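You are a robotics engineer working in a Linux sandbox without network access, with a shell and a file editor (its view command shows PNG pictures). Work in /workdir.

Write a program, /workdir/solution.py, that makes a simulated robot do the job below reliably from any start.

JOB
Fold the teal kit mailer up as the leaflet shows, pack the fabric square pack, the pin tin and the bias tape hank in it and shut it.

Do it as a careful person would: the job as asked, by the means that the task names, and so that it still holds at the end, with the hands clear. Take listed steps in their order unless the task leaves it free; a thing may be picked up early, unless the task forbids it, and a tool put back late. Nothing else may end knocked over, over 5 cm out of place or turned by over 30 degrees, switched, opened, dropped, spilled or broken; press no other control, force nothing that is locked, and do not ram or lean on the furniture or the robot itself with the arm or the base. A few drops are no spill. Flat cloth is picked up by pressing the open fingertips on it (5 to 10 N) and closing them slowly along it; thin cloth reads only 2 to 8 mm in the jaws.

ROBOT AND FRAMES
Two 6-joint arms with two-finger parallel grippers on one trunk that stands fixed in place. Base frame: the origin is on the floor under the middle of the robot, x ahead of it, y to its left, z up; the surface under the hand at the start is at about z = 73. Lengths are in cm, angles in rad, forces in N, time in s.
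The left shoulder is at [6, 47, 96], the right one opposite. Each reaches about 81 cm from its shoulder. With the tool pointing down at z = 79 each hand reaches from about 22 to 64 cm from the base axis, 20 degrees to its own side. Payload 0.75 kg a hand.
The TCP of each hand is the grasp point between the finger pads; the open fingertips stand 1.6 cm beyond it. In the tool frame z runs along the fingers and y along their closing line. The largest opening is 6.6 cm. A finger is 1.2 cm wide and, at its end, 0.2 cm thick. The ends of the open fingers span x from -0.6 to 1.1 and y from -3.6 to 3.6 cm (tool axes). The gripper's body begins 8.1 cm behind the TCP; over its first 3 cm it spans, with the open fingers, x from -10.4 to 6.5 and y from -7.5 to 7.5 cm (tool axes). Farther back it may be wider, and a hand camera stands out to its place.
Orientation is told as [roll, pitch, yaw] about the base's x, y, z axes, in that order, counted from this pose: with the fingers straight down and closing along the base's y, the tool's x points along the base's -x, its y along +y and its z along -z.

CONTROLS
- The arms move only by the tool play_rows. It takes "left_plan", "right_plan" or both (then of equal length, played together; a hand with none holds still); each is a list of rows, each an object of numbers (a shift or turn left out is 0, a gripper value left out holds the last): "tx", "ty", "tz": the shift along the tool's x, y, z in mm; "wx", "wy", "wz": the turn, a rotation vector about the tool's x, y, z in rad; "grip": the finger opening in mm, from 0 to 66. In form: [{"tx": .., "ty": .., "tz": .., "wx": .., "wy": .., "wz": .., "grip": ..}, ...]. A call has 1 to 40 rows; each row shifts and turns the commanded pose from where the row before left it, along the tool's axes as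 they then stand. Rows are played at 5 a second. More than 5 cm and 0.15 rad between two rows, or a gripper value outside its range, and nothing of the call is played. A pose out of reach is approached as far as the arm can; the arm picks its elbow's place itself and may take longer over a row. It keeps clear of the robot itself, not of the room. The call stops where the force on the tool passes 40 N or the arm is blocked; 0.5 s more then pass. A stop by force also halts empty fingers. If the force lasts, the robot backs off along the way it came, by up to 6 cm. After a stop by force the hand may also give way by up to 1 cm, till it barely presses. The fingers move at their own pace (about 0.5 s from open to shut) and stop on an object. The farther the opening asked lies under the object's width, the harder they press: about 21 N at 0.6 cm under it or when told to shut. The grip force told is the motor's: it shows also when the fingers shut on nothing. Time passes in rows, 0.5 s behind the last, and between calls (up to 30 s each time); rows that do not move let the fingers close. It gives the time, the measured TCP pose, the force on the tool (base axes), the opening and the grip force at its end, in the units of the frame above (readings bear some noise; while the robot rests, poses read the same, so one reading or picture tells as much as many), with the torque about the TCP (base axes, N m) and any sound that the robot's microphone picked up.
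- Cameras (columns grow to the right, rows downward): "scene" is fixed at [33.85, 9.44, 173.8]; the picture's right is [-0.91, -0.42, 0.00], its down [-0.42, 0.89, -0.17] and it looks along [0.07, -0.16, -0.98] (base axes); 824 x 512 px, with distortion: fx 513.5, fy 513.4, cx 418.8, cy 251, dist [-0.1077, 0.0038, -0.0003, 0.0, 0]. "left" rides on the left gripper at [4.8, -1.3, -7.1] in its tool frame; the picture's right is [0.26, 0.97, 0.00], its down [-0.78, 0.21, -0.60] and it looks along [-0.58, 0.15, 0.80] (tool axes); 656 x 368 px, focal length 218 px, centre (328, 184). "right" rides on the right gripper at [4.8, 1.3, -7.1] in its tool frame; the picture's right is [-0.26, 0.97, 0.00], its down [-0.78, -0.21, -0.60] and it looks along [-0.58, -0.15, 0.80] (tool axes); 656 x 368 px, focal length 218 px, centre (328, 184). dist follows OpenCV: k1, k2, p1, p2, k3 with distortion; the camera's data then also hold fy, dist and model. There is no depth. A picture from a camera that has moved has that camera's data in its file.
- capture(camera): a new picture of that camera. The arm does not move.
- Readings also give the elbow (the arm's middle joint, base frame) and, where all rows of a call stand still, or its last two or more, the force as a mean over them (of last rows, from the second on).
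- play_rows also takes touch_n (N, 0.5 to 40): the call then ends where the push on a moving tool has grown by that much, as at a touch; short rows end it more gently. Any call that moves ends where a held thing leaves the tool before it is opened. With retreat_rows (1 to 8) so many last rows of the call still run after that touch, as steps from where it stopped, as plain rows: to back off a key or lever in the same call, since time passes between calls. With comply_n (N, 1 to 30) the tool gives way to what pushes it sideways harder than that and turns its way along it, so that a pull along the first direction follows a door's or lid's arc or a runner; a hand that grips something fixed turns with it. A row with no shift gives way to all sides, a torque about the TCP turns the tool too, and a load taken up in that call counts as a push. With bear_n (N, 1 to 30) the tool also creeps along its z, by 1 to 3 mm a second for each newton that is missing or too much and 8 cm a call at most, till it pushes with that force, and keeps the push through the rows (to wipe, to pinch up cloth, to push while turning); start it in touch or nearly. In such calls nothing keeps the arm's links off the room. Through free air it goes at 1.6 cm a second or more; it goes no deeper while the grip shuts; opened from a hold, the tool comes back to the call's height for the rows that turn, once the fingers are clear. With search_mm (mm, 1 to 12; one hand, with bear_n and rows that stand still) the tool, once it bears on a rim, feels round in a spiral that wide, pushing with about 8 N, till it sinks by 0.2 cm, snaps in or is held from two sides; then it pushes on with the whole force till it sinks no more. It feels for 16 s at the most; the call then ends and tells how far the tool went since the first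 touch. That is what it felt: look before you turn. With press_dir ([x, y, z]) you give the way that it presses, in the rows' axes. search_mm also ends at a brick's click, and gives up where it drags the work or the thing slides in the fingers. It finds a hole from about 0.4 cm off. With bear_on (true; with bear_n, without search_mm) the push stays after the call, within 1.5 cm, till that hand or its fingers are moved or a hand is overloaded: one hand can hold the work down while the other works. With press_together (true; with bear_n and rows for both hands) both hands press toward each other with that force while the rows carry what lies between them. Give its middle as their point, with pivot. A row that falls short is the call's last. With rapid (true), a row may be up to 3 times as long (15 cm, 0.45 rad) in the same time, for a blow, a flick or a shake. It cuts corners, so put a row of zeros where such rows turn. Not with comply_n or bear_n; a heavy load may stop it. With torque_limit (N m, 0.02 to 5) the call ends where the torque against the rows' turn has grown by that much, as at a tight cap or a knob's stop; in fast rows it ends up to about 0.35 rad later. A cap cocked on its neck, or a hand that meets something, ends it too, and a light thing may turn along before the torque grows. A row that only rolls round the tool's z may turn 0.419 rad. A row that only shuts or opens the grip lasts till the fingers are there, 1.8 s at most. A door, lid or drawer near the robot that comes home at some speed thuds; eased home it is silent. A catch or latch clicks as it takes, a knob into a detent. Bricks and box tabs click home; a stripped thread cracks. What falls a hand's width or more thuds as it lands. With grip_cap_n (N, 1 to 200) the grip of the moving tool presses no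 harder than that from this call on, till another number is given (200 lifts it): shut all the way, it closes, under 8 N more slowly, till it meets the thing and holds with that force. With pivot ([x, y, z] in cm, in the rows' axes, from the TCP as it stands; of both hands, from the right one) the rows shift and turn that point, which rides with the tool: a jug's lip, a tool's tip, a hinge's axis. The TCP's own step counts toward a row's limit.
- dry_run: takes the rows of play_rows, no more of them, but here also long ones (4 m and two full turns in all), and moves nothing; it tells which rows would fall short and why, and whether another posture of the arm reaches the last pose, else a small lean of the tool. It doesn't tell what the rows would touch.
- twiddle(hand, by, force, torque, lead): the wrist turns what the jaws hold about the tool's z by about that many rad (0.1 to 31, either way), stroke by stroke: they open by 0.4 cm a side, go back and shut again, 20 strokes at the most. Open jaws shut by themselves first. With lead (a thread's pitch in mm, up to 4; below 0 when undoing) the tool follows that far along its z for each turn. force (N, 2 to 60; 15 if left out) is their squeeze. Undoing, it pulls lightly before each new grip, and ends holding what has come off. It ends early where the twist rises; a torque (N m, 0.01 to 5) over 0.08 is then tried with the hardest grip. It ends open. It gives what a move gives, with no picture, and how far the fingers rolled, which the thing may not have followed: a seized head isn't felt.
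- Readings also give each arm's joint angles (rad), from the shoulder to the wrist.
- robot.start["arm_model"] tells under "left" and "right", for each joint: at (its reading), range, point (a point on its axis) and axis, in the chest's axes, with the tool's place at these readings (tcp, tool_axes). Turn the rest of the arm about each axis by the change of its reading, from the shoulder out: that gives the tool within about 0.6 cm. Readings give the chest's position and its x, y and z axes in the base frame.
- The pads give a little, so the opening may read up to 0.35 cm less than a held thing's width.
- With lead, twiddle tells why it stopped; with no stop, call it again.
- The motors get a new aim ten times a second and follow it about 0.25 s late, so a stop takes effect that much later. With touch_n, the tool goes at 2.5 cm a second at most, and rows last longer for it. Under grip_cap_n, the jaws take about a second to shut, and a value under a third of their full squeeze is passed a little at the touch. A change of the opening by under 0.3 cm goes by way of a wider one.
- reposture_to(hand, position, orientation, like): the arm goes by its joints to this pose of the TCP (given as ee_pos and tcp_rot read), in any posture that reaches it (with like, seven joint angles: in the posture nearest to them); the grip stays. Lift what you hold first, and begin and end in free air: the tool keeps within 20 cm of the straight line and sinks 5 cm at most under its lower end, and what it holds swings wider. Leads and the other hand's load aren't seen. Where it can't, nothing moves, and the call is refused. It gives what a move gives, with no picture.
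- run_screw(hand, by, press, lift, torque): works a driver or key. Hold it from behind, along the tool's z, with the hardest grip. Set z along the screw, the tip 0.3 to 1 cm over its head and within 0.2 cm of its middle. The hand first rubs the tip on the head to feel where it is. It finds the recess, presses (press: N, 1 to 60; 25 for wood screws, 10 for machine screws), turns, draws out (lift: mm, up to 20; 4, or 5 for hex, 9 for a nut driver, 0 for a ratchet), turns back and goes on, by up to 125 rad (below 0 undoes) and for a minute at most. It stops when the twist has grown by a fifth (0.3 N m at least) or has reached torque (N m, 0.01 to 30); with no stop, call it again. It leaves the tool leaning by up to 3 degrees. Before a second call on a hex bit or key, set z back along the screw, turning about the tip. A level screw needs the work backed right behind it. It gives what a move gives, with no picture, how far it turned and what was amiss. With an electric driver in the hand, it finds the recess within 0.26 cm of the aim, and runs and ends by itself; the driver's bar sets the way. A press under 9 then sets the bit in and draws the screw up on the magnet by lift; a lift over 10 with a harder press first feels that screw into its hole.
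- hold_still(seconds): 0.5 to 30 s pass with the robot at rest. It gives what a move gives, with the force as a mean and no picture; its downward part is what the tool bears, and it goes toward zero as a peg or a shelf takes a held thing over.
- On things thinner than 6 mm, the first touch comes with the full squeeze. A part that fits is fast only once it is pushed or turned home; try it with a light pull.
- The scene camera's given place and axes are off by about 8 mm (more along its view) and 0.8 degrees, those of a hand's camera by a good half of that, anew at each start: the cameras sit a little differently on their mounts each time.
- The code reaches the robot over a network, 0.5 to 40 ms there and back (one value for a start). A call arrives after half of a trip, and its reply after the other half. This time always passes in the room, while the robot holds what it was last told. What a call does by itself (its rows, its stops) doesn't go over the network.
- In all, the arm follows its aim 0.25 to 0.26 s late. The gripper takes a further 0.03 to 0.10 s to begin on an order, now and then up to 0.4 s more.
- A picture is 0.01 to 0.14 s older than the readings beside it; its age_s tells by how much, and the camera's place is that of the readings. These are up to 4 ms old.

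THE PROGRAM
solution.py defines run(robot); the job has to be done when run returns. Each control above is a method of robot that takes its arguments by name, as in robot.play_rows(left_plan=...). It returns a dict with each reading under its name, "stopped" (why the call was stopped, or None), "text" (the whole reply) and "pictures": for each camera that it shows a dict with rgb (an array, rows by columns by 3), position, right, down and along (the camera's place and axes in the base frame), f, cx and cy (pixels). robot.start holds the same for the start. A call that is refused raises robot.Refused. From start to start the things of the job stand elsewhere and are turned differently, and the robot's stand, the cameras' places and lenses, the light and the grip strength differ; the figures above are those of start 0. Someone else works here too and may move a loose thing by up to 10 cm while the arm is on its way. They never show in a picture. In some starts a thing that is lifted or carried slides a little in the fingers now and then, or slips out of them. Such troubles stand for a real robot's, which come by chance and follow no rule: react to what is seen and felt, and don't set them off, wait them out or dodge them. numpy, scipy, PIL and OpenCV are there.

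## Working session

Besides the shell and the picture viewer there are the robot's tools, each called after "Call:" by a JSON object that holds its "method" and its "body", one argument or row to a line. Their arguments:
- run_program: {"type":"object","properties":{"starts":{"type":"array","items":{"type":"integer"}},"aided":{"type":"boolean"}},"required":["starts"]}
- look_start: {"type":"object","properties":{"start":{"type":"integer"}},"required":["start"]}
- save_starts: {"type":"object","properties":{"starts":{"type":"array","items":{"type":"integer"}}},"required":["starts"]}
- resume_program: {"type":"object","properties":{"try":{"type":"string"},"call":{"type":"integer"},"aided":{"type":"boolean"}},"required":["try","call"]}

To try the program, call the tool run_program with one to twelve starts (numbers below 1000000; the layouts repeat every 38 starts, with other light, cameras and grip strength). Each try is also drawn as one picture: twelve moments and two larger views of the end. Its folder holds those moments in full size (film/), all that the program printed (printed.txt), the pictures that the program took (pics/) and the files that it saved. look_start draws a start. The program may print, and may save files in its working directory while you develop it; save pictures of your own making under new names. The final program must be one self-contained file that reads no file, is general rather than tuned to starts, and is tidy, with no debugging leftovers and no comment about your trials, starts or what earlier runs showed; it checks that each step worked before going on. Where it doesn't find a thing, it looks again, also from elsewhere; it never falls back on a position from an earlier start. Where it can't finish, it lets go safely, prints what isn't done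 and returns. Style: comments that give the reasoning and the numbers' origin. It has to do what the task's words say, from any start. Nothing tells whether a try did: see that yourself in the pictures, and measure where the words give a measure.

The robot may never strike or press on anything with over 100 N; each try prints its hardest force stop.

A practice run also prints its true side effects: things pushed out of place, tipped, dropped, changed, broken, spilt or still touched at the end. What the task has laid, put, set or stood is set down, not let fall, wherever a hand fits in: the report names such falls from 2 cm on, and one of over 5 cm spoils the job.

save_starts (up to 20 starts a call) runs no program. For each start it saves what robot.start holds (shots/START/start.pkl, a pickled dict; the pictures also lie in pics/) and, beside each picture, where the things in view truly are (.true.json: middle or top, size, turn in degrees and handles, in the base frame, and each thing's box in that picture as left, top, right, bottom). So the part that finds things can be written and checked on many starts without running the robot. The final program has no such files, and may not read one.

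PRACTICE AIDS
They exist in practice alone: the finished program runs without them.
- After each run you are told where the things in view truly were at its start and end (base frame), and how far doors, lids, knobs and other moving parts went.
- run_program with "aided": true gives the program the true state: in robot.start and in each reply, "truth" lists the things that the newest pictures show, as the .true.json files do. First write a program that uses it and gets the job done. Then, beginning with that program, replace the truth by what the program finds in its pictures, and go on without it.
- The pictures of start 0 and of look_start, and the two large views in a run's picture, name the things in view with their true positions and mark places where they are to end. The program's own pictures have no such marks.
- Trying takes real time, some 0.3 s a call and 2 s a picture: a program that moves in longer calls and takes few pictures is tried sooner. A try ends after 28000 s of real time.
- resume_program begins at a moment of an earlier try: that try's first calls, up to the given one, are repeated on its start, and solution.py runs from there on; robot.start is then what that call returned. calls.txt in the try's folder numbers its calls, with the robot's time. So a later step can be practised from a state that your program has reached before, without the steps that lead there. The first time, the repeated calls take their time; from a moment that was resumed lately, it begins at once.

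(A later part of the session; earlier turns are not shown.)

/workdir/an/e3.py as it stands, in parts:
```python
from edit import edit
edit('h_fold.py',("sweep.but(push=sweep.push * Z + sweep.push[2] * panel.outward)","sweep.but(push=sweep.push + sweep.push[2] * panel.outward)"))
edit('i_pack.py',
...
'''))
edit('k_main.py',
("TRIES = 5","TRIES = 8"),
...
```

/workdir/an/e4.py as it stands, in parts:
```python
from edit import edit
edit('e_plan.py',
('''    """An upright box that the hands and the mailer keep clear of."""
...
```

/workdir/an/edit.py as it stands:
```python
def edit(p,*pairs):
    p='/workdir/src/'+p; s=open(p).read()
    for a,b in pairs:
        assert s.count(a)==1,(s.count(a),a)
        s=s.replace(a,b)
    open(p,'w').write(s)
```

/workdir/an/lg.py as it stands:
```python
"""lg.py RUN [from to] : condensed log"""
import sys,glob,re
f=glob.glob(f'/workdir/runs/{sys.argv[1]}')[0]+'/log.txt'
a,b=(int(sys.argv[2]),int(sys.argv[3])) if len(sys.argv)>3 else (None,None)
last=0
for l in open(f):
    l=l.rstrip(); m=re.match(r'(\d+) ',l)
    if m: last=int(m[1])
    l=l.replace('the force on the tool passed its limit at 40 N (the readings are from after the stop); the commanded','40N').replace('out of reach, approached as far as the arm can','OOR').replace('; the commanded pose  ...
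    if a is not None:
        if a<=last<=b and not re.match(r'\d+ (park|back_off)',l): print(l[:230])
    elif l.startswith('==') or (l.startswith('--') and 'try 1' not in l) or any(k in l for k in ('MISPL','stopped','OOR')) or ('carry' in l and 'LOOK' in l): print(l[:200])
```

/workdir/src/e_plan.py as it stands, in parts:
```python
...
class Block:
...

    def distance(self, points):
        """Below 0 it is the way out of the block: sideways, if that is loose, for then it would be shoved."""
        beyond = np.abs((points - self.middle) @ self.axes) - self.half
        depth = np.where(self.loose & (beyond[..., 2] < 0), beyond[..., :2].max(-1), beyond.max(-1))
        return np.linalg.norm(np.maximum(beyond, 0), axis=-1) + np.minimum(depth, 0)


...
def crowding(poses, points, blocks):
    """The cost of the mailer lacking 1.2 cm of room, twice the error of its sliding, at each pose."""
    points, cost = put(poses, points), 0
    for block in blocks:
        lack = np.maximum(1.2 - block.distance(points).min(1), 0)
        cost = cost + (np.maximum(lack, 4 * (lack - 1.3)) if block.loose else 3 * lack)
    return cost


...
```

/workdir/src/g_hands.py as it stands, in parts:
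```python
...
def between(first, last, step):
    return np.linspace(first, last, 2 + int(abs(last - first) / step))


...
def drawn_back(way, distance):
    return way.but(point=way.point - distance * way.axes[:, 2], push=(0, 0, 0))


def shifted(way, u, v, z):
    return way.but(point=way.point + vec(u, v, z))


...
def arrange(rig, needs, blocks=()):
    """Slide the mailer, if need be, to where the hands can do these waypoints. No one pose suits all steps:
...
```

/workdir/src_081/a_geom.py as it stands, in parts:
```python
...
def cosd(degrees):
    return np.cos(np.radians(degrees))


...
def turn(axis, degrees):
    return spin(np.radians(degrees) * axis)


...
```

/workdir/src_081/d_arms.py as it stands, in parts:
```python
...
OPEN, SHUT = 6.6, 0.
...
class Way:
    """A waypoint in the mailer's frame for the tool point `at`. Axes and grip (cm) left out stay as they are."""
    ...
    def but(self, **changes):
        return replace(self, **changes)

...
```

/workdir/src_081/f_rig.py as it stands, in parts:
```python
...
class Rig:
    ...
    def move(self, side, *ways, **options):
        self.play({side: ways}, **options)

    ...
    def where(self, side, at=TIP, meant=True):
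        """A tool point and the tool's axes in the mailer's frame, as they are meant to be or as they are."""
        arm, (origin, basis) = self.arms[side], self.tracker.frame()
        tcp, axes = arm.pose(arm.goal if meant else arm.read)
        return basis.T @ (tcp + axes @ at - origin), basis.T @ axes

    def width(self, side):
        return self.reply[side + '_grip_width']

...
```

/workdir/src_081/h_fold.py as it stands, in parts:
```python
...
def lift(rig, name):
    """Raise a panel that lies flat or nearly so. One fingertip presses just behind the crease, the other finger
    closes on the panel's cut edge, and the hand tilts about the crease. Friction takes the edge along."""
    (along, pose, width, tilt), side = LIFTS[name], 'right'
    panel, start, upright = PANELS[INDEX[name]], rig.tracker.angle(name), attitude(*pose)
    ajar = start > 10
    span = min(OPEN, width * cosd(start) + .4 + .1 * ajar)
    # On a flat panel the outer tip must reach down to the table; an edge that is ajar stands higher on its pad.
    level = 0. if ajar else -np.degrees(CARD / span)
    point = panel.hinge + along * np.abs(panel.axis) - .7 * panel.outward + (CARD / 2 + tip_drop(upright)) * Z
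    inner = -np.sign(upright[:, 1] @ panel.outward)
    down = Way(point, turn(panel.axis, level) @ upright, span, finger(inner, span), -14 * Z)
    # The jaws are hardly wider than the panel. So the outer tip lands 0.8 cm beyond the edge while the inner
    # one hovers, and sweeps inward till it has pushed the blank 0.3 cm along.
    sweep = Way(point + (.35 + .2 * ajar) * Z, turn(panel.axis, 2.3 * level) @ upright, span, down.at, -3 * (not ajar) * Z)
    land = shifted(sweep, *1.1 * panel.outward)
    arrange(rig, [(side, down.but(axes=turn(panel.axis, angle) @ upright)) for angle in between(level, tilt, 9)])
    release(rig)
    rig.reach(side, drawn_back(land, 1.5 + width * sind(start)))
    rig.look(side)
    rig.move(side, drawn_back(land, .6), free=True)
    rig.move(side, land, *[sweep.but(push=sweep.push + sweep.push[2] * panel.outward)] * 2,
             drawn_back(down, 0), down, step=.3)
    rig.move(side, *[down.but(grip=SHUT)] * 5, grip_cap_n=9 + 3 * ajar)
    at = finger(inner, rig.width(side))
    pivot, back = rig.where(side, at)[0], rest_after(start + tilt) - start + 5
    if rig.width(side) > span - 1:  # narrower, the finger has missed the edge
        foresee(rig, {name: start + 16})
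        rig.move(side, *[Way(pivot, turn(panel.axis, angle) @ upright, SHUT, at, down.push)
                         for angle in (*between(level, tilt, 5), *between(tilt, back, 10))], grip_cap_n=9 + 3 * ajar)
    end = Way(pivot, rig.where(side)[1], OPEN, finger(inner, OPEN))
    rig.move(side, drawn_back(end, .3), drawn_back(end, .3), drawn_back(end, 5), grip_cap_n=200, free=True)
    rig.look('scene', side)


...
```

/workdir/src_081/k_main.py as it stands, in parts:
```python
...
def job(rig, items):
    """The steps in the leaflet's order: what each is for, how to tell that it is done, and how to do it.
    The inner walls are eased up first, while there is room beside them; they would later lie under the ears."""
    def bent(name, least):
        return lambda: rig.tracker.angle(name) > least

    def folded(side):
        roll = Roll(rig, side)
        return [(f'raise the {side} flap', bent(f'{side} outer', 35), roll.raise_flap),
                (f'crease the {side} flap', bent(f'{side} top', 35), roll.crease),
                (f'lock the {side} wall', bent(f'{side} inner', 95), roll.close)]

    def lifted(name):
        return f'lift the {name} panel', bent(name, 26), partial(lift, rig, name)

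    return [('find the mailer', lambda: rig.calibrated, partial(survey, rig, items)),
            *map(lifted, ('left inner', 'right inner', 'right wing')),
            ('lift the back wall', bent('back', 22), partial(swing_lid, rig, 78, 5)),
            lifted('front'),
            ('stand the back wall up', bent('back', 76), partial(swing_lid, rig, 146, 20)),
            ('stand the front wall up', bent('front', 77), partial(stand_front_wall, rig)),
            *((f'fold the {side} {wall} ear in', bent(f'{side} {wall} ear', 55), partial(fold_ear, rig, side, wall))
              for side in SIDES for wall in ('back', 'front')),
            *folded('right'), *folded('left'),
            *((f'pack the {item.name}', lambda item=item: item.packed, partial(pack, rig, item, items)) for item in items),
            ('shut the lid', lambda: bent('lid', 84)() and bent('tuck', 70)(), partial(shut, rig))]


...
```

```bash
cd /workdir && ls runs | tail -14; for r in 081_start0 081_start13 081_start18 081_start33 081_start2 081_start5; do echo $r; grep -E "^==|lift:" runs/$r*/log.txt | grep -v LOOK | sed -n '2,30p' | cut -c1-120 | grep -vE "lift:4[0-9]" | head -24; done
```

```text
080_start30
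080_start33
081_start0
081_start1
081_start12
081_start13
081_start16
081_start18
081_start2
081_start22
081_start30
081_start33
081_start37
081_start5
081_start0
== lift the left inner panel call 22 t 54.8
39 lift:1217 r -0.2,16.6,1.9 e -0.0,-0.4,-0.4 F -7,-12,3 g6.23 
41 lift:1219 r 0.4,17.0,1.7 e 0.5,0.1,0.4 F -7,-14,4 g6.23 
42 lift:1220 r -0.4,15.7,0.5 e -0.4,0.0,0.2 F -2,-3,24 g6.29 |37.5,-20.5,5.0,0.1,0.0| 
43 lift:1222 r -0.3,15.8,0.5 e -0.3,0.1,0.2 F 1,2,22 g6.04 
44 lift:1227 r -0.3,16.0,0.6 e -0.2,0.1,0.2 F -3,-7,22 g5.80 |37.2,-20.4,4.0,0.1,0.0| LI=30 
45 lift:1230 r -1.3,13.6,4.7 e -0.6,-0.0,-0.1 F 5,7,-5 g6.59 LI=16 
48 lift:1217 r -0.5,16.7,3.9 e -0.1,-0.1,-0.1 F -7,-12,1 g6.20 
50 lift:1219 r -0.3,17.0,1.5 e -0.2,0.2,-0.1 F -6,-8,3 g6.20 
51 lift:1220 r -0.0,15.7,0.5 e -0.0,0.0,0.1 F 1,2,20 g6.15 |37.3,-20.7,4.0,0.1,0.0| 
52 lift:1222 r 0.1,15.6,0.5 e 0.1,-0.1,0.1 F -2,-1,22 g5.99 
53 lift:1227 r 0.1,15.9,0.6 e 0.1,0.0,0.2 F -2,-5,19 g5.43 |36.8,-20.8,3.0,0.1,0.0| LI=39 LT=-2 
54 lift:1230 r -0.6,14.1,5.0 e 0.1,-0.0,-0.1 F 6,9,-4 g6.59 LI=30 
== lift the right inner panel call 56 t 143.4
66 lift:1217 r -0.2,-16.7,2.3 e -0.2,0.3,0.1 F 2,-0,4 g6.22 
68 lift:1219 r 0.1,-16.7,1.3 e 0.1,0.1,-0.0 F -7,1,4 g6.22 
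69 lift:1220 r 0.3,-16.3,0.4 e 0.2,-0.6,0.1 F 3,-5,26 g6.31 |37.0,-20.2,3.0,0.1,0.0| 
70 lift:1222 r 0.3,-16.2,0.4 e 0.2,-0.5,0.1 F -0,-4,24 g5.85 
71 lift:1227 r 0.2,-16.2,0.5 e 0.2,-0.3,0.2 F 4,-0,11 g5.78 RI=29 
72 lift:1230 r 0.1,-13.8,4.7 e 0.1,-0.1,-0.0 F 0,-1,-6 g6.63 RI=22 
75 lift:1217 r -0.1,-16.8,4.6 e -0.1,-0.0,0.0 F 1,2,3 g5.99 
77 lift:1219 r -0.1,-16.8,1.4 e -0.2,-0.0,-0.1 F 2,1,3 g5.99 
78 lift:1220 r 0.5,-15.5,0.4 e 0.5,0.2,0.1 F 3,-1,16 g5.96 |37.0,-20.0,3.0,0.1,0.0| 
79 lift:1222 r 0.5,-15.5,0.4 e 0.4,0.2,0.1 F 4,-1,16 g5.87 
081_start13
== lift the left inner panel call 22 t 56.5
39 lift:1217 r -0.3,16.7,2.3 e -0.1,-0.3,0.0 F 0,0,4 g6.20 
41 lift:1219 r -0.0,16.7,1.3 e 0.1,-0.2,-0.1 F -0,1,3 g6.20 
42 lift:1220 r -0.1,15.9,0.5 e -0.1,0.2,0.1 F -6,-7,24 g6.37 
43 lift:1222 r -0.0,16.1,0.5 e -0.0,0.4,0.2 F -2,-1,23 g6.09 
44 lift:1227 r 0.1,16.3,0.6 e 0.1,0.4,0.2 F -4,-5,19 g5.80 |35.1,-20.2,6.0,0.1,0.0| LI=30 
45 lift:1230 r -0.9,13.8,4.8 e -0.2,0.2,-0.0 F 6,7,-6 g6.61 LI=19 
48 lift:1217 r -0.4,17.0,4.2 e 0.1,0.2,-0.0 F -6,-10,3 g6.18 
50 lift:1219 r -0.0,16.9,1.7 e 0.0,0.1,0.2 F -5,-6,2 g6.18 
51 lift:1220 r 0.1,15.4,0.4 e 0.1,-0.3,0.0 F 1,2,22 g6.15 |35.2,-20.6,7.0,0.1,0.0| 
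52 lift:1222 r 0.1,15.4,0.5 e 0.1,-0.3,0.1 F 1,1,21 g6.08 
53 lift:1227 r 0.3,15.6,0.5 e 0.3,-0.1,0.2 F -3,-4,19 g5.20 |34.7,-20.6,5.0,0.1,0.0| LI=42 
54 lift:1230 r -0.6,13.9,5.1 e 0.1,-0.2,0.1 F 5,8,-5 g6.62 |34.7,-20.8,6.0,0.1,0.0| LI=33 
== lift the right inner panel call 56 t 148.8
57 lift:1217 r -0.3,-17.1,2.0 e -0.3,-0.1,-0.2 F 2,-1,3 g6.62 
59 lift:1219 r 0.2,-16.9,1.2 e 0.2,0.0,-0.1 F -6,1,5 g6.62 
60 lift:1220 r 0.5,-16.7,0.5 e 0.4,-1.0,0.2 F 2,-9,31 g6.62 
61 lift:1222 r 0.5,-16.3,0.5 e 0.4,-0.6,0.2 F -0,-6,28 g5.80 
62 lift:1227 r 0.5,-16.3,0.6 e 0.4,-0.3,0.3 F 5,-0,13 g5.78 RI=30 
63 lift:1230 r -0.1,-13.6,4.9 e -0.1,0.2,0.1 F -1,-0,-6 g6.62 |34.7,-20.6,6.0,0.1,0.0| RI=22 
66 lift:1217 r -0.1,-17.0,4.4 e -0.1,-0.2,-0.2 F 1,1,3 g6.01 
68 lift:1219 r -0.1,-16.9,1.3 e -0.1,-0.1,-0.1 F -3,1,3 g6.01 
69 lift:1220 r 0.5,-15.6,0.5 e 0.5,0.1,0.2 F 0,-2,18 g5.97 |34.8,-20.3,6.0,0.0,0.0| 
70 lift:1222 r 0.6,-15.5,0.5 e 0.5,0.2,0.2 F 1,-0,19 g5.86 
081_start18
== lift the left inner panel call 22 t 55.4
39 lift:1217 r -0.5,16.7,2.1 e -0.3,-0.3,-0.2 F -11,-18,2 g6.21 
41 lift:1219 r 0.0,16.8,1.2 e 0.1,-0.0,-0.1 F -8,-12,2 g6.21 
42 lift:1220 r -0.1,15.7,0.3 e -0.1,0.0,-0.1 F -1,-2,20 g6.12 |35.7,-15.9,5.0,0.1,0.0| 
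43 lift:1222 r -0.1,15.8,0.3 e -0.1,0.1,-0.0 F -3,-2,22 g6.02 
44 lift:1227 r 0.1,16.1,0.4 e 0.1,0.2,0.1 F -4,-5,21 g5.75 |35.4,-15.7,4.0,0.1,0.0| LI=30 
45 lift:1230 r -0.5,13.8,4.7 e 0.2,0.1,-0.1 F 6,9,-5 g6.60 |35.5,-16.0,4.0,0.1,0.0| LI=20 
48 lift:1217 r -0.5,16.7,4.4 e 0.0,-0.1,0.1 F -7,-15,2 g6.20 
50 lift:1219 r -0.0,17.0,1.4 e 0.1,0.2,-0.1 F -7,-13,3 g6.20 
51 lift:1220 r -0.1,15.5,0.3 e -0.1,-0.2,-0.1 F 5,11,20 g6.16 |35.5,-16.2,4.0,0.1,0.0| 
52 lift:1222 r -0.1,15.5,0.3 e -0.1,-0.2,-0.0 F 4,7,19 g6.08 
53 lift:1227 r -0.1,15.6,0.5 e -0.1,-0.1,0.2 F -5,-7,21 g4.95 |35.3,-16.4,4.0,0.1,0.0| LI=42 LT=-2 
54 lift:1230 r -0.6,14.0,5.2 e 0.1,-0.1,0.1 F 7,9,-4 g6.60 LI=33 LT=-0 
== lift the right inner panel call 56 t 141.2
57 lift:1217 r -0.4,-16.8,2.0 e -0.4,0.2,-0.1 F 1,1,3 g6.60 
59 lift:1219 r -0.1,-16.8,1.1 e -0.1,0.1,-0.1 F -6,-0,4 g6.60 
60 lift:1220 r 0.2,-16.7,0.4 e 0.2,-1.0,0.1 F 0,-5,24 g6.60 
61 lift:1222 r 0.2,-16.7,0.4 e 0.2,-1.0,0.1 F 2,-5,24 g6.52 
62 lift:1227 r -0.7,-16.0,-0.6 e -0.7,-0.3,-0.9 F 6,5,-7 g0.00 |35.1,-16.9,4.0,0.1,0.0| 
63 lift:1230 r 0.0,-13.7,4.8 e 0.0,-0.2,0.1 F -0,-0,-4 g6.59 |35.6,-15.2,4.0,0.1,0.0| 
66 lift:1217 r -0.2,-17.0,2.3 e -0.2,-0.1,0.1 F 2,1,3 g6.59 
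68 lift:1219 r -0.2,-17.1,1.1 e -0.2,-0.2,-0.2 F -1,-0,4 g6.59 
69 lift:1220 r 0.1,-17.0,0.4 e -0.0,-1.2,0.1 F -7,-11,33 g6.60 
70 lift:1222 r 0.1,-16.4,0.4 e 0.0,-0.7,0.1 F -6,-8,30 g5.55 
081_start33
== lift the left inner panel call 22 t 55.6
39 lift:1217 r -0.1,16.7,2.2 e 0.1,-0.3,-0.0 F 1,1,3 g6.21 
41 lift:1219 r -0.1,16.4,1.1 e 0.0,-0.4,-0.3 F -5,-9,4 g6.21 
42 lift:1220 r -0.0,16.1,0.6 e -0.0,0.4,0.2 F -4,-5,21 g6.35 
43 lift:1222 r 0.0,16.1,0.6 e -0.0,0.4,0.2 F -4,-4,22 g6.24 
44 lift:1227 r 0.1,16.3,0.6 e 0.1,0.5,0.3 F -3,-5,18 g5.76 |34.9,-18.0,6.0,0.1,0.0| LI=31 
45 lift:1230 r -0.7,13.9,4.8 e -0.0,0.3,0.0 F 7,7,-5 g6.60 |34.9,-18.2,6.0,0.1,0.0| LI=20 
48 lift:1217 r -0.7,16.9,4.4 e -0.2,0.1,0.1 F -7,-12,2 g6.11 
50 lift:1219 r -0.0,17.0,1.7 e 0.0,0.2,0.2 F -8,-12,4 g6.11 
51 lift:1220 r 0.2,15.7,0.5 e 0.2,0.0,0.1 F 5,7,22 g6.07 
52 lift:1222 r 0.2,15.7,0.5 e 0.2,-0.0,0.1 F 4,6,23 g5.97 
53 lift:1227 r 0.2,16.0,0.6 e 0.2,0.2,0.2 F -5,-6,21 g5.29 LI=41 LT=-2 
54 lift:1230 r -0.6,14.3,4.9 e 0.1,0.1,-0.2 F 7,9,-5 g6.59 |34.8,-18.5,7.0,0.1,0.0| LI=33 
== lift the right inner panel call 56 t 143.3
57 lift:1217 r -0.2,-16.9,2.2 e -0.2,0.1,0.0 F 3,-1,4 g6.59 
59 lift:1219 r 0.1,-16.8,1.3 e 0.1,0.0,0.1 F -7,1,4 g6.59 
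60 lift:1220 r 0.4,-16.6,0.4 e 0.4,-0.9,0.1 F 5,-6,21 g6.59 
61 lift:1222 r 0.4,-16.6,0.4 e 0.4,-0.9,0.1 F 5,-7,22 g6.51 
62 lift:1227 r -0.5,-15.7,-0.6 e -0.5,-0.1,-0.9 F 7,5,-6 g0.00 |34.5,-19.0,6.0,0.1,0.0| 
63 lift:1230 r -0.2,-13.4,4.6 e -0.2,-0.0,-0.2 F -2,-1,-7 g6.59 |34.9,-16.7,6.0,0.1,0.0| 
66 lift:1217 r -0.0,-17.0,2.3 e -0.0,-0.1,0.2 F 2,1,4 g6.59 
68 lift:1219 r -0.2,-16.9,1.1 e -0.2,-0.0,-0.1 F -3,-2,4 g6.59 
69 lift:1220 r 0.2,-16.7,0.4 e 0.1,-1.0,0.1 F -4,-7,29 g6.59 
70 lift:1222 r 0.1,-16.8,0.4 e 0.0,-1.1,0.1 F -2,-7,28 g6.54 
081_start2
runs/081_start2/log.txt:== lift the left inner panel call 22 t 54.9
runs/081_start2/log.txt:32 lift:1217 r -0.1,16.8,2.0 e 0.2,-0.2,-0.2 F 1,3,3 g6.19 
runs/081_start2/log.txt:34 lift:1219 r -0.1,16.7,1.1 e -0.0,-0.2,-0.2 F -3,-2,3 g6.19 
runs/081_start2/log.txt:35 lift:1220 r 0.1,15.7,0.5 e 0.1,0.0,0.2 F 1,2,20 g6.09 |34.2,-26.1,-14.0,0.1,0.0| 
runs/081_start2/log.txt:36 lift:1222 r 0.1,15.9,0.5 e 0.1,0.2,0.2 F 1,1,20 g5.93 
runs/081_start2/log.txt:37 lift:1227 r 0.1,16.0,0.6 e 0.2,0.1,0.2 F -2,-7,17 g5.77 |34.0,-25.9,-14.0,0.1,0.0| LI=30 
runs/081_start2/log.txt:38 lift:1230 r -0.5,13.8,5.0 e 0.2,0.1,0.3 F 5,8,-6 g6.53 LI=19 
runs/081_start2/log.txt:76 lift:1217 r -0.4,16.5,4.1 e 0.1,-0.3,-0.2 F -2,-3,3 g6.18 
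runs/081_start2/log.txt:78 lift:1219 r -0.3,16.4,1.2 e -0.2,-0.4,-0.4 F -8,-10,4 g6.18 
runs/081_start2/log.txt:79 lift:1220 r 0.4,15.8,0.5 e 0.4,0.1,0.1 F 1,1,18 g6.09 LT=-0 
runs/081_start2/log.txt:80 lift:1222 r 0.4,15.7,0.4 e 0.4,0.0,0.1 F 3,2,18 g5.99 LI=17 
runs/081_start2/log.txt:81 lift:1227 r 0.4,16.0,0.4 e 0.3,0.2,0.1 F -2,-4,17 g5.41 |35.3,-21.9,9.0,0.1,0.0| LI=38 
runs/081_start2/log.txt:82 lift:1230 r -0.5,14.5,5.3 e 0.2,0.3,0.3 F 7,8,-4 g6.61 LI=31 
runs/081_start2/log.txt:== lift the right inner panel call 84 t 212.8
runs/081_start2/log.txt:85 lift:1217 r 0.1,-16.7,2.3 e 0.1,0.2,0.2 F 3,-1,4 g6.61 
runs/081_start2/log.txt:87 lift:1219 r 0.1,-16.7,1.2 e 0.1,0.2,-0.0 F -7,-0,3 g6.61 
runs/081_start2/log.txt:88 lift:1220 r 0.2,-15.7,0.5 e 0.2,0.0,0.2 F -1,0,26 g6.56 |35.3,-21.6,9.0,0.1,0.0| 
runs/081_start2/log.txt:89 lift:1222 r 0.2,-15.7,0.5 e 0.2,-0.0,0.2 F -3,-0,25 g6.53 
runs/081_start2/log.txt:90 lift:1227 r 0.2,-15.5,0.5 e 0.2,0.1,0.1 F 4,3,15 g6.30 RI=31 
runs/081_start2/log.txt:91 lift:1230 r 0.1,-13.4,4.7 e 0.1,-0.0,-0.1 F -2,-1,-6 g6.60 RI=24 
runs/081_start2/log.txt:94 lift:1217 r -0.2,-16.8,4.7 e -0.2,-0.0,-0.2 F 2,1,4 g5.90 
runs/081_start2/log.txt:96 lift:1219 r 0.1,-16.9,1.5 e 0.1,-0.1,-0.0 F 1,0,3 g5.90 
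runs/081_start2/log.txt:97 lift:1220 r -0.0,-15.7,0.5 e -0.1,-0.0,0.2 F 0,-0,25 g5.90 
runs/081_start2/log.txt:98 lift:1222 r -0.0,-15.7,0.5 e -0.0,0.0,0.2 F 1,-1,25 g5.86 
081_start5
== lift the left inner panel call 22 t 54.6
49 lift:1217 r -0.5,16.9,2.0 e -0.3,-0.0,-0.2 F 0,1,3 g6.19 
51 lift:1219 r 0.0,16.9,1.3 e 0.1,0.0,-0.0 F -6,-11,3 g6.19 
52 lift:1220 r -0.1,15.8,0.5 e -0.1,0.1,0.1 F 5,8,20 g6.16 |34.8,-18.1,9.0,0.1,0.0| 
53 lift:1222 r -0.1,15.9,0.5 e -0.1,0.2,0.1 F 0,2,19 g6.06 
54 lift:1227 r -0.0,16.0,0.5 e -0.0,0.1,0.1 F -5,-6,21 g5.78 LI=30 
55 lift:1230 r -0.7,13.6,4.9 e -0.0,-0.0,0.1 F 7,7,-5 g6.56 |34.7,-18.3,9.0,0.1,0.0| LI=17 
58 lift:1217 r -0.7,16.9,4.1 e -0.2,0.1,0.0 F -7,-12,2 g6.17 
60 lift:1219 r 0.1,16.9,1.5 e 0.2,0.1,-0.0 F -5,-8,3 g6.17 
61 lift:1220 r 0.1,15.5,0.4 e 0.1,-0.2,-0.0 F 7,10,18 g6.12 |34.8,-18.7,9.0,0.1,0.0| 
62 lift:1222 r 0.2,15.4,0.4 e 0.2,-0.3,0.0 F -1,-1,20 g5.97 
63 lift:1227 r 0.2,15.7,0.5 e 0.2,-0.1,0.2 F -3,-6,21 g5.42 |34.3,-18.8,8.0,0.1,0.0| LI=39 LT=-2 
64 lift:1230 r -0.7,14.1,5.0 e -0.0,-0.1,-0.0 F 7,7,-6 g6.60 |34.3,-19.0,8.0,0.1,0.0| LI=30 
== lift the right inner panel call 66 t 166.0
67 lift:1217 r -0.1,-17.0,2.0 e -0.1,-0.0,-0.1 F 2,-0,4 g6.60 
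69 lift:1219 r 0.1,-16.8,1.2 e 0.1,0.0,-0.0 F -6,1,4 g6.60 
70 lift:1220 r -0.1,-15.7,0.2 e -0.1,-0.0,-0.1 F 2,0,18 g6.60 |34.3,-18.5,8.0,0.1,0.0| 
71 lift:1222 r -0.1,-15.7,0.2 e -0.1,-0.0,-0.1 F 1,0,19 g6.26 |34.3,-18.7,8.0,0.0,0.0| 
72 lift:1227 r -0.1,-15.8,0.2 e -0.1,-0.1,-0.1 F 6,3,4 g5.77 RI=29 
73 lift:1230 r 0.1,-13.5,4.8 e 0.1,0.0,0.0 F -1,-2,-5 g6.59 RI=23 
76 lift:1217 r -0.3,-16.9,4.7 e -0.2,-0.1,0.1 F 1,1,3 g6.00 
78 lift:1219 r -0.1,-16.9,1.5 e -0.1,-0.1,0.0 F 1,-0,4 g6.00 
79 lift:1220 r 0.2,-15.5,0.2 e 0.2,0.2,-0.1 F 1,-1,18 g6.00 |34.4,-18.2,8.0,0.1,0.0| RI=21 
80 lift:1222 r 0.2,-15.5,0.2 e 0.1,0.2,-0.1 F 2,-1,16 g5.87 
```

```bash
cd /workdir/an && cat > /tmp/e1.py <<'EOF'
from edit import edit
edit('e_plan.py',
('''    def distance(self, points):
        """Below 0 it is the way out of the block: sideways, if that is loose, for then it would be shoved."""
        beyond = np.abs((points - self.middle) @ self.axes) - self.half
        depth = np.where(self.loose & (beyond[..., 2] < 0), beyond[..., :2].max(-1), beyond.max(-1))
''','''    def distance(self, points, sideways=False):
        """Below 0 it is the shortest way out of the block, or else the way out sideways."""
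        beyond = np.abs((points - self.middle) @ self.axes) - self.half
        depth = np.where(sideways & (beyond[..., 2] < 0), beyond[..., :2].max(-1), beyond.max(-1))
'''),
("lack = np.maximum(1.2 - block.distance(points).min(1), 0)","lack = np.maximum(1.2 - block.distance(points, block.loose).min(1), 0)  # a loose one would be shoved so far"))
edit('h_fold.py',
('''    ajar = start > 10
    span = min(OPEN, width * cosd(start) + .4 + .1 * ajar)
''','''    ajar, width = start > 10, width * cosd(start)
    span = min(OPEN, width + .6 - .1 * ajar)
'''),
('''    # The jaws are hardly wider than the panel. So the outer tip lands 0.8 cm beyond the edge while the inner
    # one hovers, and sweeps inward till it has pushed the blank 0.3 cm along.
    sweep = Way(point + (.35 + .2 * ajar) * Z, turn(panel.axis, 2.3 * level) @ upright, span, down.at, -3 * (not ajar) * Z)
    land = shifted(sweep, *1.1 * panel.outward)
    arrange(rig, [(side, down.but(axes=turn(panel.axis, angle) @ upright)) for angle in between(level, tilt, 9)])
''','''    # The jaws are hardly wider than the panel. So the outer tip lands 0.6 cm beyond the edge while the inner
    # one hovers, and sweeps inward lightly till it meets the edge.
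    sweep = Way(point + (.35 + .2 * ajar) * Z, turn(panel.axis, 2 * level) @ upright, span, down.at, -3 * (not ajar) * Z)
    land = shifted(sweep, *(1.3 + .3 * ajar + width - span) * panel.outward)
    tilts = [down.but(axes=turn(panel.axis, angle) @ upright) for angle in between(level, tilt, 9)]
    arrange(rig, [(side, way) for way in (land, *tilts)])
'''),
('''    rig.move(side, land, *[sweep.but(push=sweep.push + sweep.push[2] * panel.outward)] * 2,
             drawn_back(down, 0), down, step=.3)
    rig.move(side, *[down.but(grip=SHUT)] * 5, grip_cap_n=9 + 3 * ajar)
''','''    rig.move(side, land, *[sweep.but(push=sweep.push + sweep.push[2] * panel.outward)] * 2, step=.3)
    # If the tip has stuck on the table, it is pressed down where it is: dragging it would only wedge it.
    stuck = np.clip((rig.where(side, down.at, meant=False)[0] - point) @ panel.outward, 0, .6)
    down = shifted(down, *stuck * panel.outward)
    rig.move(side, drawn_back(down, 0), down, step=.3)
    for squeeze in (12,) if ajar else (9, 12, 15):  # the least that draws the tip to the edge; more would pop it over
        rig.move(side, *[down.but(grip=SHUT)] * 5, grip_cap_n=squeeze)
        if rig.width(side) < span - .3:
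            break
'''),
("if rig.width(side) > span - 1:  # narrower","if rig.width(side) > width - .8:  # narrower"),
("""for angle in (*between(level, tilt, 5), *between(tilt, back, 10))], grip_cap_n=9 + 3 * ajar)""","""for angle in (*between(level, tilt, 5), *between(tilt, back, 10))], grip_cap_n=squeeze)"""))
edit('k_main.py',
('''    def lifted(name):
        return f'lift the {name} panel', bent(name, 26), partial(lift, rig, name)
''','''    def lifted(name, least=26):
        return f'lift the {name} panel', bent(name, least), partial(lift, rig, name)
'''),
("*map(lifted, ('left inner', 'right inner', 'right wing')),","lifted('left inner'), lifted('right inner'), lifted('right wing', 22),"))
EOF
python /tmp/e1.py && cd /workdir && for r in 081_start0 081_start13 081_start18 081_start33 081_start2 081_start5 081_start12 081_start22; do echo $r; grep -E "^==|lift:122[27]" runs/$r/log.txt | grep -v LOOK | sed -n '2,26p' | grep -v "^== [sfrclp].*" | awk '{ if ($2=="lift:1222") printf "%s>", $9; else if ($2=="lift:1227") {printf "%s ", $9; for(i=10;i<=NF;i++) if ($i ~ /=/) printf "%s ", $i; printf "; "} }'; echo; done
```

```text
Traceback (most recent call last):
  File "/tmp/e1.py", line 1, in <module>
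    from edit import edit
ModuleNotFoundError: No module named 'edit'
```

```bash
cd /workdir && python an/lg.py 081_start12 360 470 | cut -c1-200
```

```text
360 bend:1190 LOOK s(0.73,0.01) r(0.97,0.00) ok 39.2,-17.3,10.9 err 0.1,0.4,0.9 [RFE=85]
== raise the right flap call 360 t 914.2
-- try 1 call 360
361 bend:1183 r 0.2,-23.7,3.7 e 0.3,-0.1,-0.1 F 3,-0,3 g3.38 H -1,1,14
362 bend:1184 LOOK r(0.89,0.00) ok 39.1,-17.2,11.3 err 0.0,0.5,1.3
363 bend:1187 r -0.2,-10.6,10.8 e 0.2,-0.3,0.0 F 10,-1,-2 g0.19 H -1,1,13 RI=-4 RT=-3 RO=86 RBE=88 RFE=89
365 bend:1189 r -0.3,-17.4,13.2 e 0.1,-0.0,-0.1 F -1,0,-6 g2.98 H 0,1,15 RI=14 RT=0 RFE=87 RO=48 RBE=80
367 bend:1190 LOOK s(0.74,0.01) r(0.93,0.01) ok 39.1,-17.2,10.7 err -0.0,0.5,0.7 [RO=48] [RT=-0] [RI=14]
== crease the right flap call 367 t 939.0
-- try 1 call 367
368 let_go:1118 l -5.8,5.8,8.9 e -0.1,-0.0,0.1 F 4,-19,-4 g3.99 F=88 RFE=84
370 pinch_lid:1085 l 13.1,16.5,13.5 e 0.1,0.3,-0.1 F -6,9,4 g4.97
371 pinch_lid:1086 LOOK l(0.94,0.01) ok 39.2,-17.3,10.5 err 0.1,0.4,0.5
372 pinch_lid:1088 l 6.4,7.1,10.8 e 0.3,-0.1,0.0 F 0,-0,11 g0.21 L=3 B=85
373 crease:1400 r -0.2,-16.5,4.9 e 0.1,0.2,-0.0 F -7,1,6 g0.01 H -1,1,11 RO=45 RBE=81
374 crease:1401 LOOK r(0.96,0.00) ok 39.4,-17.3,10.4 err 0.3,0.5,0.4
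375 crease:1404 r -0.2,-16.6,4.8 e 0.1,0.1,-0.2 F -7,1,2 g0.01 H -0,-0,11
376 crease:1404 r -0.3,-15.8,6.2 e 0.1,-0.2,-0.1 F 7,-2,-7 g0.01 H 0,-0,11
377 crease:1404 r -0.3,-12.8,8.2 e 0.1,-0.7,-0.1 F 7,-4,-2 g0.01 H 1,0,11 RI=1 RT=-2 RO=70 RBE=86 RFE=87
378 crease:1404 r -0.1,-10.3,8.2 e 0.3,-1.4,-0.4 F -0,-8,2 g0.01 H 4,-0,12 |38.6,-17.5,7.0,0.8,5.0| RI=-25 RT=-5 RO=82 RBE=88 RFE=88 L=7 B=83
379 crease:1404 r -0.1,-9.3,7.6 e 0.3,-1.5,-0.4 F -10,-9,5 g0.01 H 5,1,11 |38.8,-17.2,8.0,0.3,2.0| RT=-8 RI=-30 RO=88 RW=36 L=10 B=74
380 crease:1405 l 7.7,8.0,10.6 e 2.4,0.8,-0.2 F 8,-2,5 g0.37 H -8,-7,5 LW=2 RI=-32
381 crease:1406 r -0.1,-8.9,6.9 e 0.3,-1.4,-0.5 F -6,-8,5 g0.01 H 7,-2,5 |38.6,-16.9,8.0,0.3,1.0| RT=-10 L=13
382 crease:1406 r -0.3,-8.6,6.1 e 0.1,-1.5,-1.0 F 2,-9,6 g0.01 H 5,-1,6 |38.4,-16.6,8.0,0.0,0.0|
383 crease:1406 r -0.4,-8.4,5.5 e -0.0,-1.4,-1.2 F 2,-9,8 g0.01 H 5,1,6 RT=-12 RI=-34 RO=90 RBE=90 RFE=91 B=72
385 crease:1408 r 1.6,-12.6,7.4 e 0.1,-0.3,-0.2 F -6,1,1 g0.01 H 2,1,8 |38.5,-17.2,8.0,0.1,0.0| RI=-1 RT=0 RW=17 RBE=83 RO=64 L=10 RFE=86 B=79
386 crease:1410 LOOK r(0.97,0.01) ok 39.5,-16.5,10.3 err 1.0,0.7,2.3 B:86/79 L:3/10 RBE:79/83 RO:56/64 RT:55/0 RI:15/-1 RW:13/17 [RO=56] [RT=55] [RI=15]
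== lock the right wall call 386 t 981.5
-- try 1 call 386
387 close:1418 l 7.1,7.1,10.5 e 0.9,-0.1,-0.3 F -2,2,16 g0.22 |38.8,-17.3,11.0,0.2,1.0| L=2 B=77
388 close:1420 r -3.0,-11.7,11.0 e 0.2,-0.1,0.2 F 1,-1,3 g5.86 H -1,-0,16 RI=9 RT=3 RO=76 RFE=88 RBE=85
389 close:1421 LOOK r(0.86,0.02) ok 39.0,-16.3,9.2 err 0.3,1.0,-1.8 B:86/76 L:-10/2 RBE:79/85 RO:56/76 RT:55/3 RI:15/9 RW:12/17
390 close:1424 r -2.4,-8.7,8.3 e 0.2,-0.6,0.3 F 2,-4,7 g5.90 H -1,-0,15 RT=14 RFE=92 RO=90 RI=40 RBE=91 F=86
391 close:1424 r -2.4,-7.8,7.6 e 0.2,-0.7,0.2 F 0,-3,-1 g4.80 H 0,-1,15 |38.8,-17.2,11.0,0.0,0.0| RT=34 RFE=103 RI=46 RBE=94
392 close:1424 r -2.1,-6.0,6.8 e 0.4,-0.5,0.3 F -4,-4,-2 g4.53 H -0,-1,15 RT=46 RI=52 RFE=97
393 close:1424 r -2.1,-6.3,5.4 e 0.5,-0.3,0.3 F -6,-4,5 g3.55 H -0,-0,14 |38.7,-17.0,11.0,0.0,0.0| RT=48 RI=76 RFE=94 L=4 B=74
394 close:1424 r -2.3,-6.9,4.1 e 0.1,-0.0,0.3 F 1,-2,8 g2.94 H 0,0,16 RFE=89 RI=107 RT=38 RBE=90
395 close:1425 l 6.8,7.8,10.5 e 1.8,0.6,-0.2 F 8,-9,3 g0.22 |38.4,-16.7,12.0,0.0,0.0| L=9
396 close:1426 r -1.7,-6.6,3.2 e -0.0,0.3,0.7 F -15,-7,20 g3.11 H 7,-5,5 RI=112
397 close:1426 r -1.0,-6.5,2.5 e -0.0,0.5,0.9 F -15,-6,20 g3.26 H 7,-3,5
398 close:1427 r -0.8,-8.2,2.2 e 0.1,0.9,0.8 F -10,0,17 g2.56 H 6,-2,6 RI=117 RT=44 L=7 B=76
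399 close:1431 r -0.8,-8.8,1.8 e 0.1,-0.5,0.4 F -10,-9,29 g1.61 H 5,-2,5 RI=120 RT=51
400 close:1431 r -0.8,-9.0,1.7 e 0.1,-0.6,0.3 F -11,-11,28 g1.55 H 5,-1,6 RT=54 L=6
401 close:1431 r -0.8,-9.2,1.7 e 0.1,-0.7,0.3 F -10,-12,27 g1.50 H 4,-0,6 RI=122 B=78
402 close:1431 r -0.8,-9.3,1.7 e 0.1,-0.7,0.3 F -9,-12,25 g1.70 H 5,-1,7 RT=56
403 close:1435 r -2.1,-9.2,8.4 e -0.2,-0.0,-0.0 F 7,4,-5 g3.97 H 4,-2,6 |38.2,-16.7,11.0,0.1,0.0| LW=1 RI=77 RT=30 RFE=84 RO=58 RBE=81 L=4 B=79
404 let_go:1118 l 5.4,12.7,13.0 e 0.0,-0.1,0.1 F 6,-9,-7 g4.02 |37.4,-17.4,9.0,0.0,0.0| RI=72 RO=52 L=0
406 close:1438 LOOK s(0.70,0.02) r(0.98,0.00) ok 37.7,-17.1,9.9 err 0.3,0.3,0.9 RFE:87/84 RT:52/29 RI:53/72 RW:13/17 [RO=51] [RT=52] [RI=53]
-- try 2 call 406
408 pinch_lid:1085 l 10.8,16.0,14.8 e 0.1,-0.2,0.1 F -6,7,3 g5.02
409 pinch_lid:1086 LOOK l(0.95,0.01) ok 37.5,-17.0,9.6 err 0.1,0.4,0.6 RT:52/29 RI:52/72
410 pinch_lid:1088 l 6.3,7.3,10.8 e 0.3,0.1,-0.0 F 4,-4,11 g0.20 L=2 B=85
411 close:1418 l 7.0,7.5,10.6 e 0.9,0.3,-0.1 F -2,2,17 g0.20 L=-4
412 close:1420 r -3.2,-11.9,10.9 e -0.1,0.2,0.3 F 2,-2,3 g5.66 H -2,2,17 |37.4,-17.4,11.0,0.1,0.0| RO=49 B=83
413 close:1421 LOOK r(0.89,0.00) ok 37.6,-16.8,11.0 err 0.2,0.6,0.0 RFE:87/83 RT:51/29 RI:51/72
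414 close:1424 r -2.5,-9.0,7.8 e 0.1,-0.1,0.1 F -6,-1,5 g5.66 H -1,1,16 RI=79 RO=52
415 close:1424 r -2.6,-7.4,7.4 e 0.0,-0.2,0.1 F 7,-0,-1 g4.80 H -1,2,17 RI=76 RFE=86 RO=72 RBE=86
416 close:1424 r -2.4,-5.8,6.5 e 0.2,-0.3,0.1 F -1,-1,-0 g4.55 H -1,2,17 RFE=89 RO=87 RBE=89
417 close:1424 r -2.5,-6.2,5.4 e 0.1,-0.1,0.3 F -6,-3,3 g3.57 H 0,-0,16 RT=36 RI=91 RO=89
418 close:1424 r -2.4,-6.8,4.0 e 0.0,0.1,0.2 F 1,1,4 g2.72 H 0,2,17 |37.2,-17.2,10.0,0.1,0.0| RI=108 RT=41 L=-2 B=80
419 close:1425 l 6.1,7.7,10.6 e 1.0,0.5,-0.1 F 7,-7,5 g0.20 |36.9,-17.1,13.0,0.1,0.0| L=1 B=82
420 close:1426 r -1.6,-6.6,2.6 e -0.0,0.2,0.0 F -6,-3,5 g2.89 H 5,-7,5 RI=114 RT=43
421 close:1426 r -0.8,-6.9,1.6 e 0.1,0.1,0.0 F -4,-3,5 g2.99 H 6,-7,5 RI=119 RT=45
422 close:1427 r -0.7,-8.8,1.7 e 0.2,0.3,0.3 F -2,2,8 g0.87 H 5,-5,6 RI=121 RT=59
423 close:1431 r -0.7,-8.8,1.7 e 0.2,-0.0,0.3 F -0,-1,19 g0.88 H 5,-6,5
424 close:1431 r -0.7,-8.9,1.7 e 0.2,0.1,0.3 F -9,-6,21 g0.94 H 5,-5,7 RI=119 RT=61
425 close:1431 r -0.7,-9.0,1.6 e 0.2,0.0,0.2 F -6,-6,21 g1.25 H 4,-5,7
426 close:1431 r -0.7,-9.0,1.6 e 0.2,0.2,0.2 F -6,-6,22 g1.49 H 4,-5,6
427 close:1435 r -2.0,-9.8,8.3 e -0.1,-0.1,-0.1 F 5,3,-5 g3.96 H 4,-3,7 RI=74 RT=34 RFE=84 RO=54 RBE=82
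428 let_go:1118 l 5.3,12.7,12.7 e -0.0,-0.0,-0.2 F 5,-8,-7 g3.99 |36.3,-17.5,11.0,0.0,0.0| RBE=80 L=-1 B=81
430 close:1438 LOOK s(0.70,0.02) r(0.98,0.00) ok 36.5,-17.1,11.8 err 0.2,0.4,0.8 RFE:87/83 RT:56/35 RI:55/75 [RO=52] [RT=56] [RI=55]
-- try 3 call 430
432 pinch_lid:1085 l 10.6,16.2,14.7 e -0.1,-0.0,0.1 F -4,8,4 g4.99 RI=72
433 pinch_lid:1086 LOOK l(0.95,0.01) ok 36.4,-17.1,11.5 err 0.1,0.4,0.5 RT:56/34 RI:54/72
434 pinch_lid:1088 l 6.4,7.2,10.9 e 0.3,0.0,0.1 F 4,-6,9 g0.20 L=2 B=86
435 close:1418 l 7.2,7.3,10.7 e 1.0,0.1,0.0 F -2,3,17 g0.20 |36.5,-17.5,12.0,0.1,0.0| L=-6
436 close:1420 r -3.0,-12.2,10.9 e 0.1,-0.2,0.3 F 2,-1,4 g5.68 H -1,2,18 RO=49 RBE=82
437 close:1421 LOOK r(0.87,0.00) ok 36.8,-17.0,12.8 err 0.2,0.5,0.8 RFE:87/83 RT:56/34 RI:53/72
438 close:1424 r -2.4,-8.7,7.6 e 0.2,0.1,-0.0 F -6,1,5 g5.68 H -1,2,17 RI=76 RO=51 B=84
439 close:1424 r -2.6,-7.1,7.3 e 0.0,-0.0,-0.0 F 7,-1,-6 g4.84 H -1,2,17 RI=74 RFE=86 RO=72 RBE=86 F=84
440 close:1424 r -2.3,-5.6,6.4 e 0.3,-0.2,-0.0 F -1,-2,-7 g4.36 H -1,2,17 RI=76 RFE=89 RO=89 RBE=89
441 close:1424 r -2.2,-6.1,5.2 e 0.4,-0.0,0.1 F -1,-2,1 g3.87 H -0,0,17 |36.4,-17.3,12.0,0.1,0.0| RT=39 RI=89 RO=85 L=-2 B=81
442 close:1424 r -2.3,-6.7,3.9 e 0.1,0.1,0.1 F 3,0,2 g2.79 H -0,1,16 RI=104 RT=46 RO=89
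443 close:1425 l 6.4,7.5,10.8 e 1.3,0.3,0.1 F 7,-8,6 g0.16 |36.2,-17.2,14.0,0.1,0.0| L=1 B=83
444 close:1426 r -1.9,-6.9,2.3 e -0.3,-0.1,-0.2 F -6,-3,6 g2.80 H 6,-7,6 RI=112 RT=49
445 close:1426 r -0.9,-6.8,1.5 e 0.0,0.2,-0.2 F -7,-3,5 g2.95 H 6,-7,7
446 close:1427 r -0.7,-8.7,1.6 e 0.2,0.4,0.2 F -2,2,11 g0.87 H 4,-4,8 RO=90 RI=121 RT=59
447 close:1431 r -0.7,-8.8,1.6 e 0.2,-0.0,0.2 F -2,-4,24 g0.87 H 4,-6,8
448 close:1431 r -0.7,-8.8,1.5 e 0.2,0.0,0.1 F -11,-8,25 g0.96 H 5,-3,6 RI=119 RT=61
449 close:1431 r -0.7,-8.9,1.5 e 0.2,0.1,0.1 F -10,-8,27 g1.25 H 4,-4,9
450 close:1431 r -0.7,-9.1,1.4 e 0.2,0.0,0.0 F -11,-9,24 g1.52 H 4,-2,8
451 close:1435 r -1.8,-9.7,8.3 e 0.1,-0.0,-0.1 F 6,4,-5 g3.99 H 4,-2,8 |36.4,-17.2,15.0,0.1,0.0| RI=74 RT=35 RFE=84 RO=54 RBE=82
452 let_go:1118 l 5.4,12.8,13.1 e 0.0,0.1,0.1 F 5,-8,-8 g4.00 |35.4,-17.9,13.0,0.0,0.0| RBE=80 B=80
454 close:1438 LOOK s(0.69,0.02) r(0.98,0.00) ok 35.8,-17.5,13.7 err 0.4,0.4,0.7 RFE:87/83 RT:57/35 RI:54/75 [RO=51] [RT=57] [RI=54]
-- try 4 call 454
456 pinch_lid:1085 l 10.7,16.0,14.9 e 0.1,-0.2,0.1 F -6,7,3 g4.99 RI=72
457 pinch_lid:1086 LOOK l(0.95,0.01) ok 35.6,-17.5,13.3 err 0.2,0.4,0.3 RT:57/35 RI:54/72
458 pinch_lid:1088 l 6.3,7.3,10.6 e 0.3,0.1,-0.2 F 2,-3,11 g0.18 L=2 B=85
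459 close:1418 l 7.3,7.4,10.5 e 1.2,0.2,-0.3 F -2,2,16 g0.18 |35.6,-17.9,15.0,0.1,0.0| L=-3 B=82
460 close:1420 r -3.6,-11.9,10.8 e -0.4,0.1,0.2 F 3,-1,5 g5.69 H -1,0,16 RO=50
461 close:1421 LOOK r(0.88,0.01) ok 35.9,-17.4,15.2 err 0.3,0.5,0.2 RFE:87/83 RT:55/35 RI:54/72
462 close:1424 r -2.3,-8.9,7.7 e 0.3,-0.1,0.1 F -6,-0,4 g5.62 H -1,1,16 RI=75
463 close:1424 r -2.4,-7.3,7.3 e 0.2,-0.2,0.0 F 6,-2,-6 g4.80 H -0,1,17 RI=72 RFE=86 RO=70 RBE=85
464 close:1424 r -2.3,-5.5,6.3 e 0.3,-0.1,-0.1 F -2,-2,-1 g4.53 H 0,0,15 RFE=89 RO=88 RBE=89
465 close:1424 r -2.0,-6.2,5.2 e 0.5,-0.1,0.1 F -2,-2,-2 g3.56 H -1,1,17 RT=41 RI=89 RO=86 L=-1 B=80
466 close:1424 r -2.1,-6.8,3.9 e 0.3,0.1,0.1 F 2,1,-0 g2.71 H 1,2,17 RI=104 RT=46 RO=89
467 close:1425 l 6.4,7.7,10.4 e 1.4,0.5,-0.3 F 6,-9,3 g0.18 |35.3,-17.7,17.0,0.1,0.0| L=2
468 close:1426 r -1.4,-6.8,2.4 e 0.2,0.0,-0.1 F 2,1,4 g2.85 H 5,-8,4 RI=111 RT=49 B=82
469 close:1426 r -0.5,-6.9,1.7 e 0.3,0.1,0.1 F -5,-3,5 g2.99 H 6,-7,4 RI=114
470 close:1427 r -0.3,-8.7,1.8 e 0.6,0.4,0.4 F 0,3,9 g0.88 H 5,-4,5 RO=90 RI=121 RT=59
```

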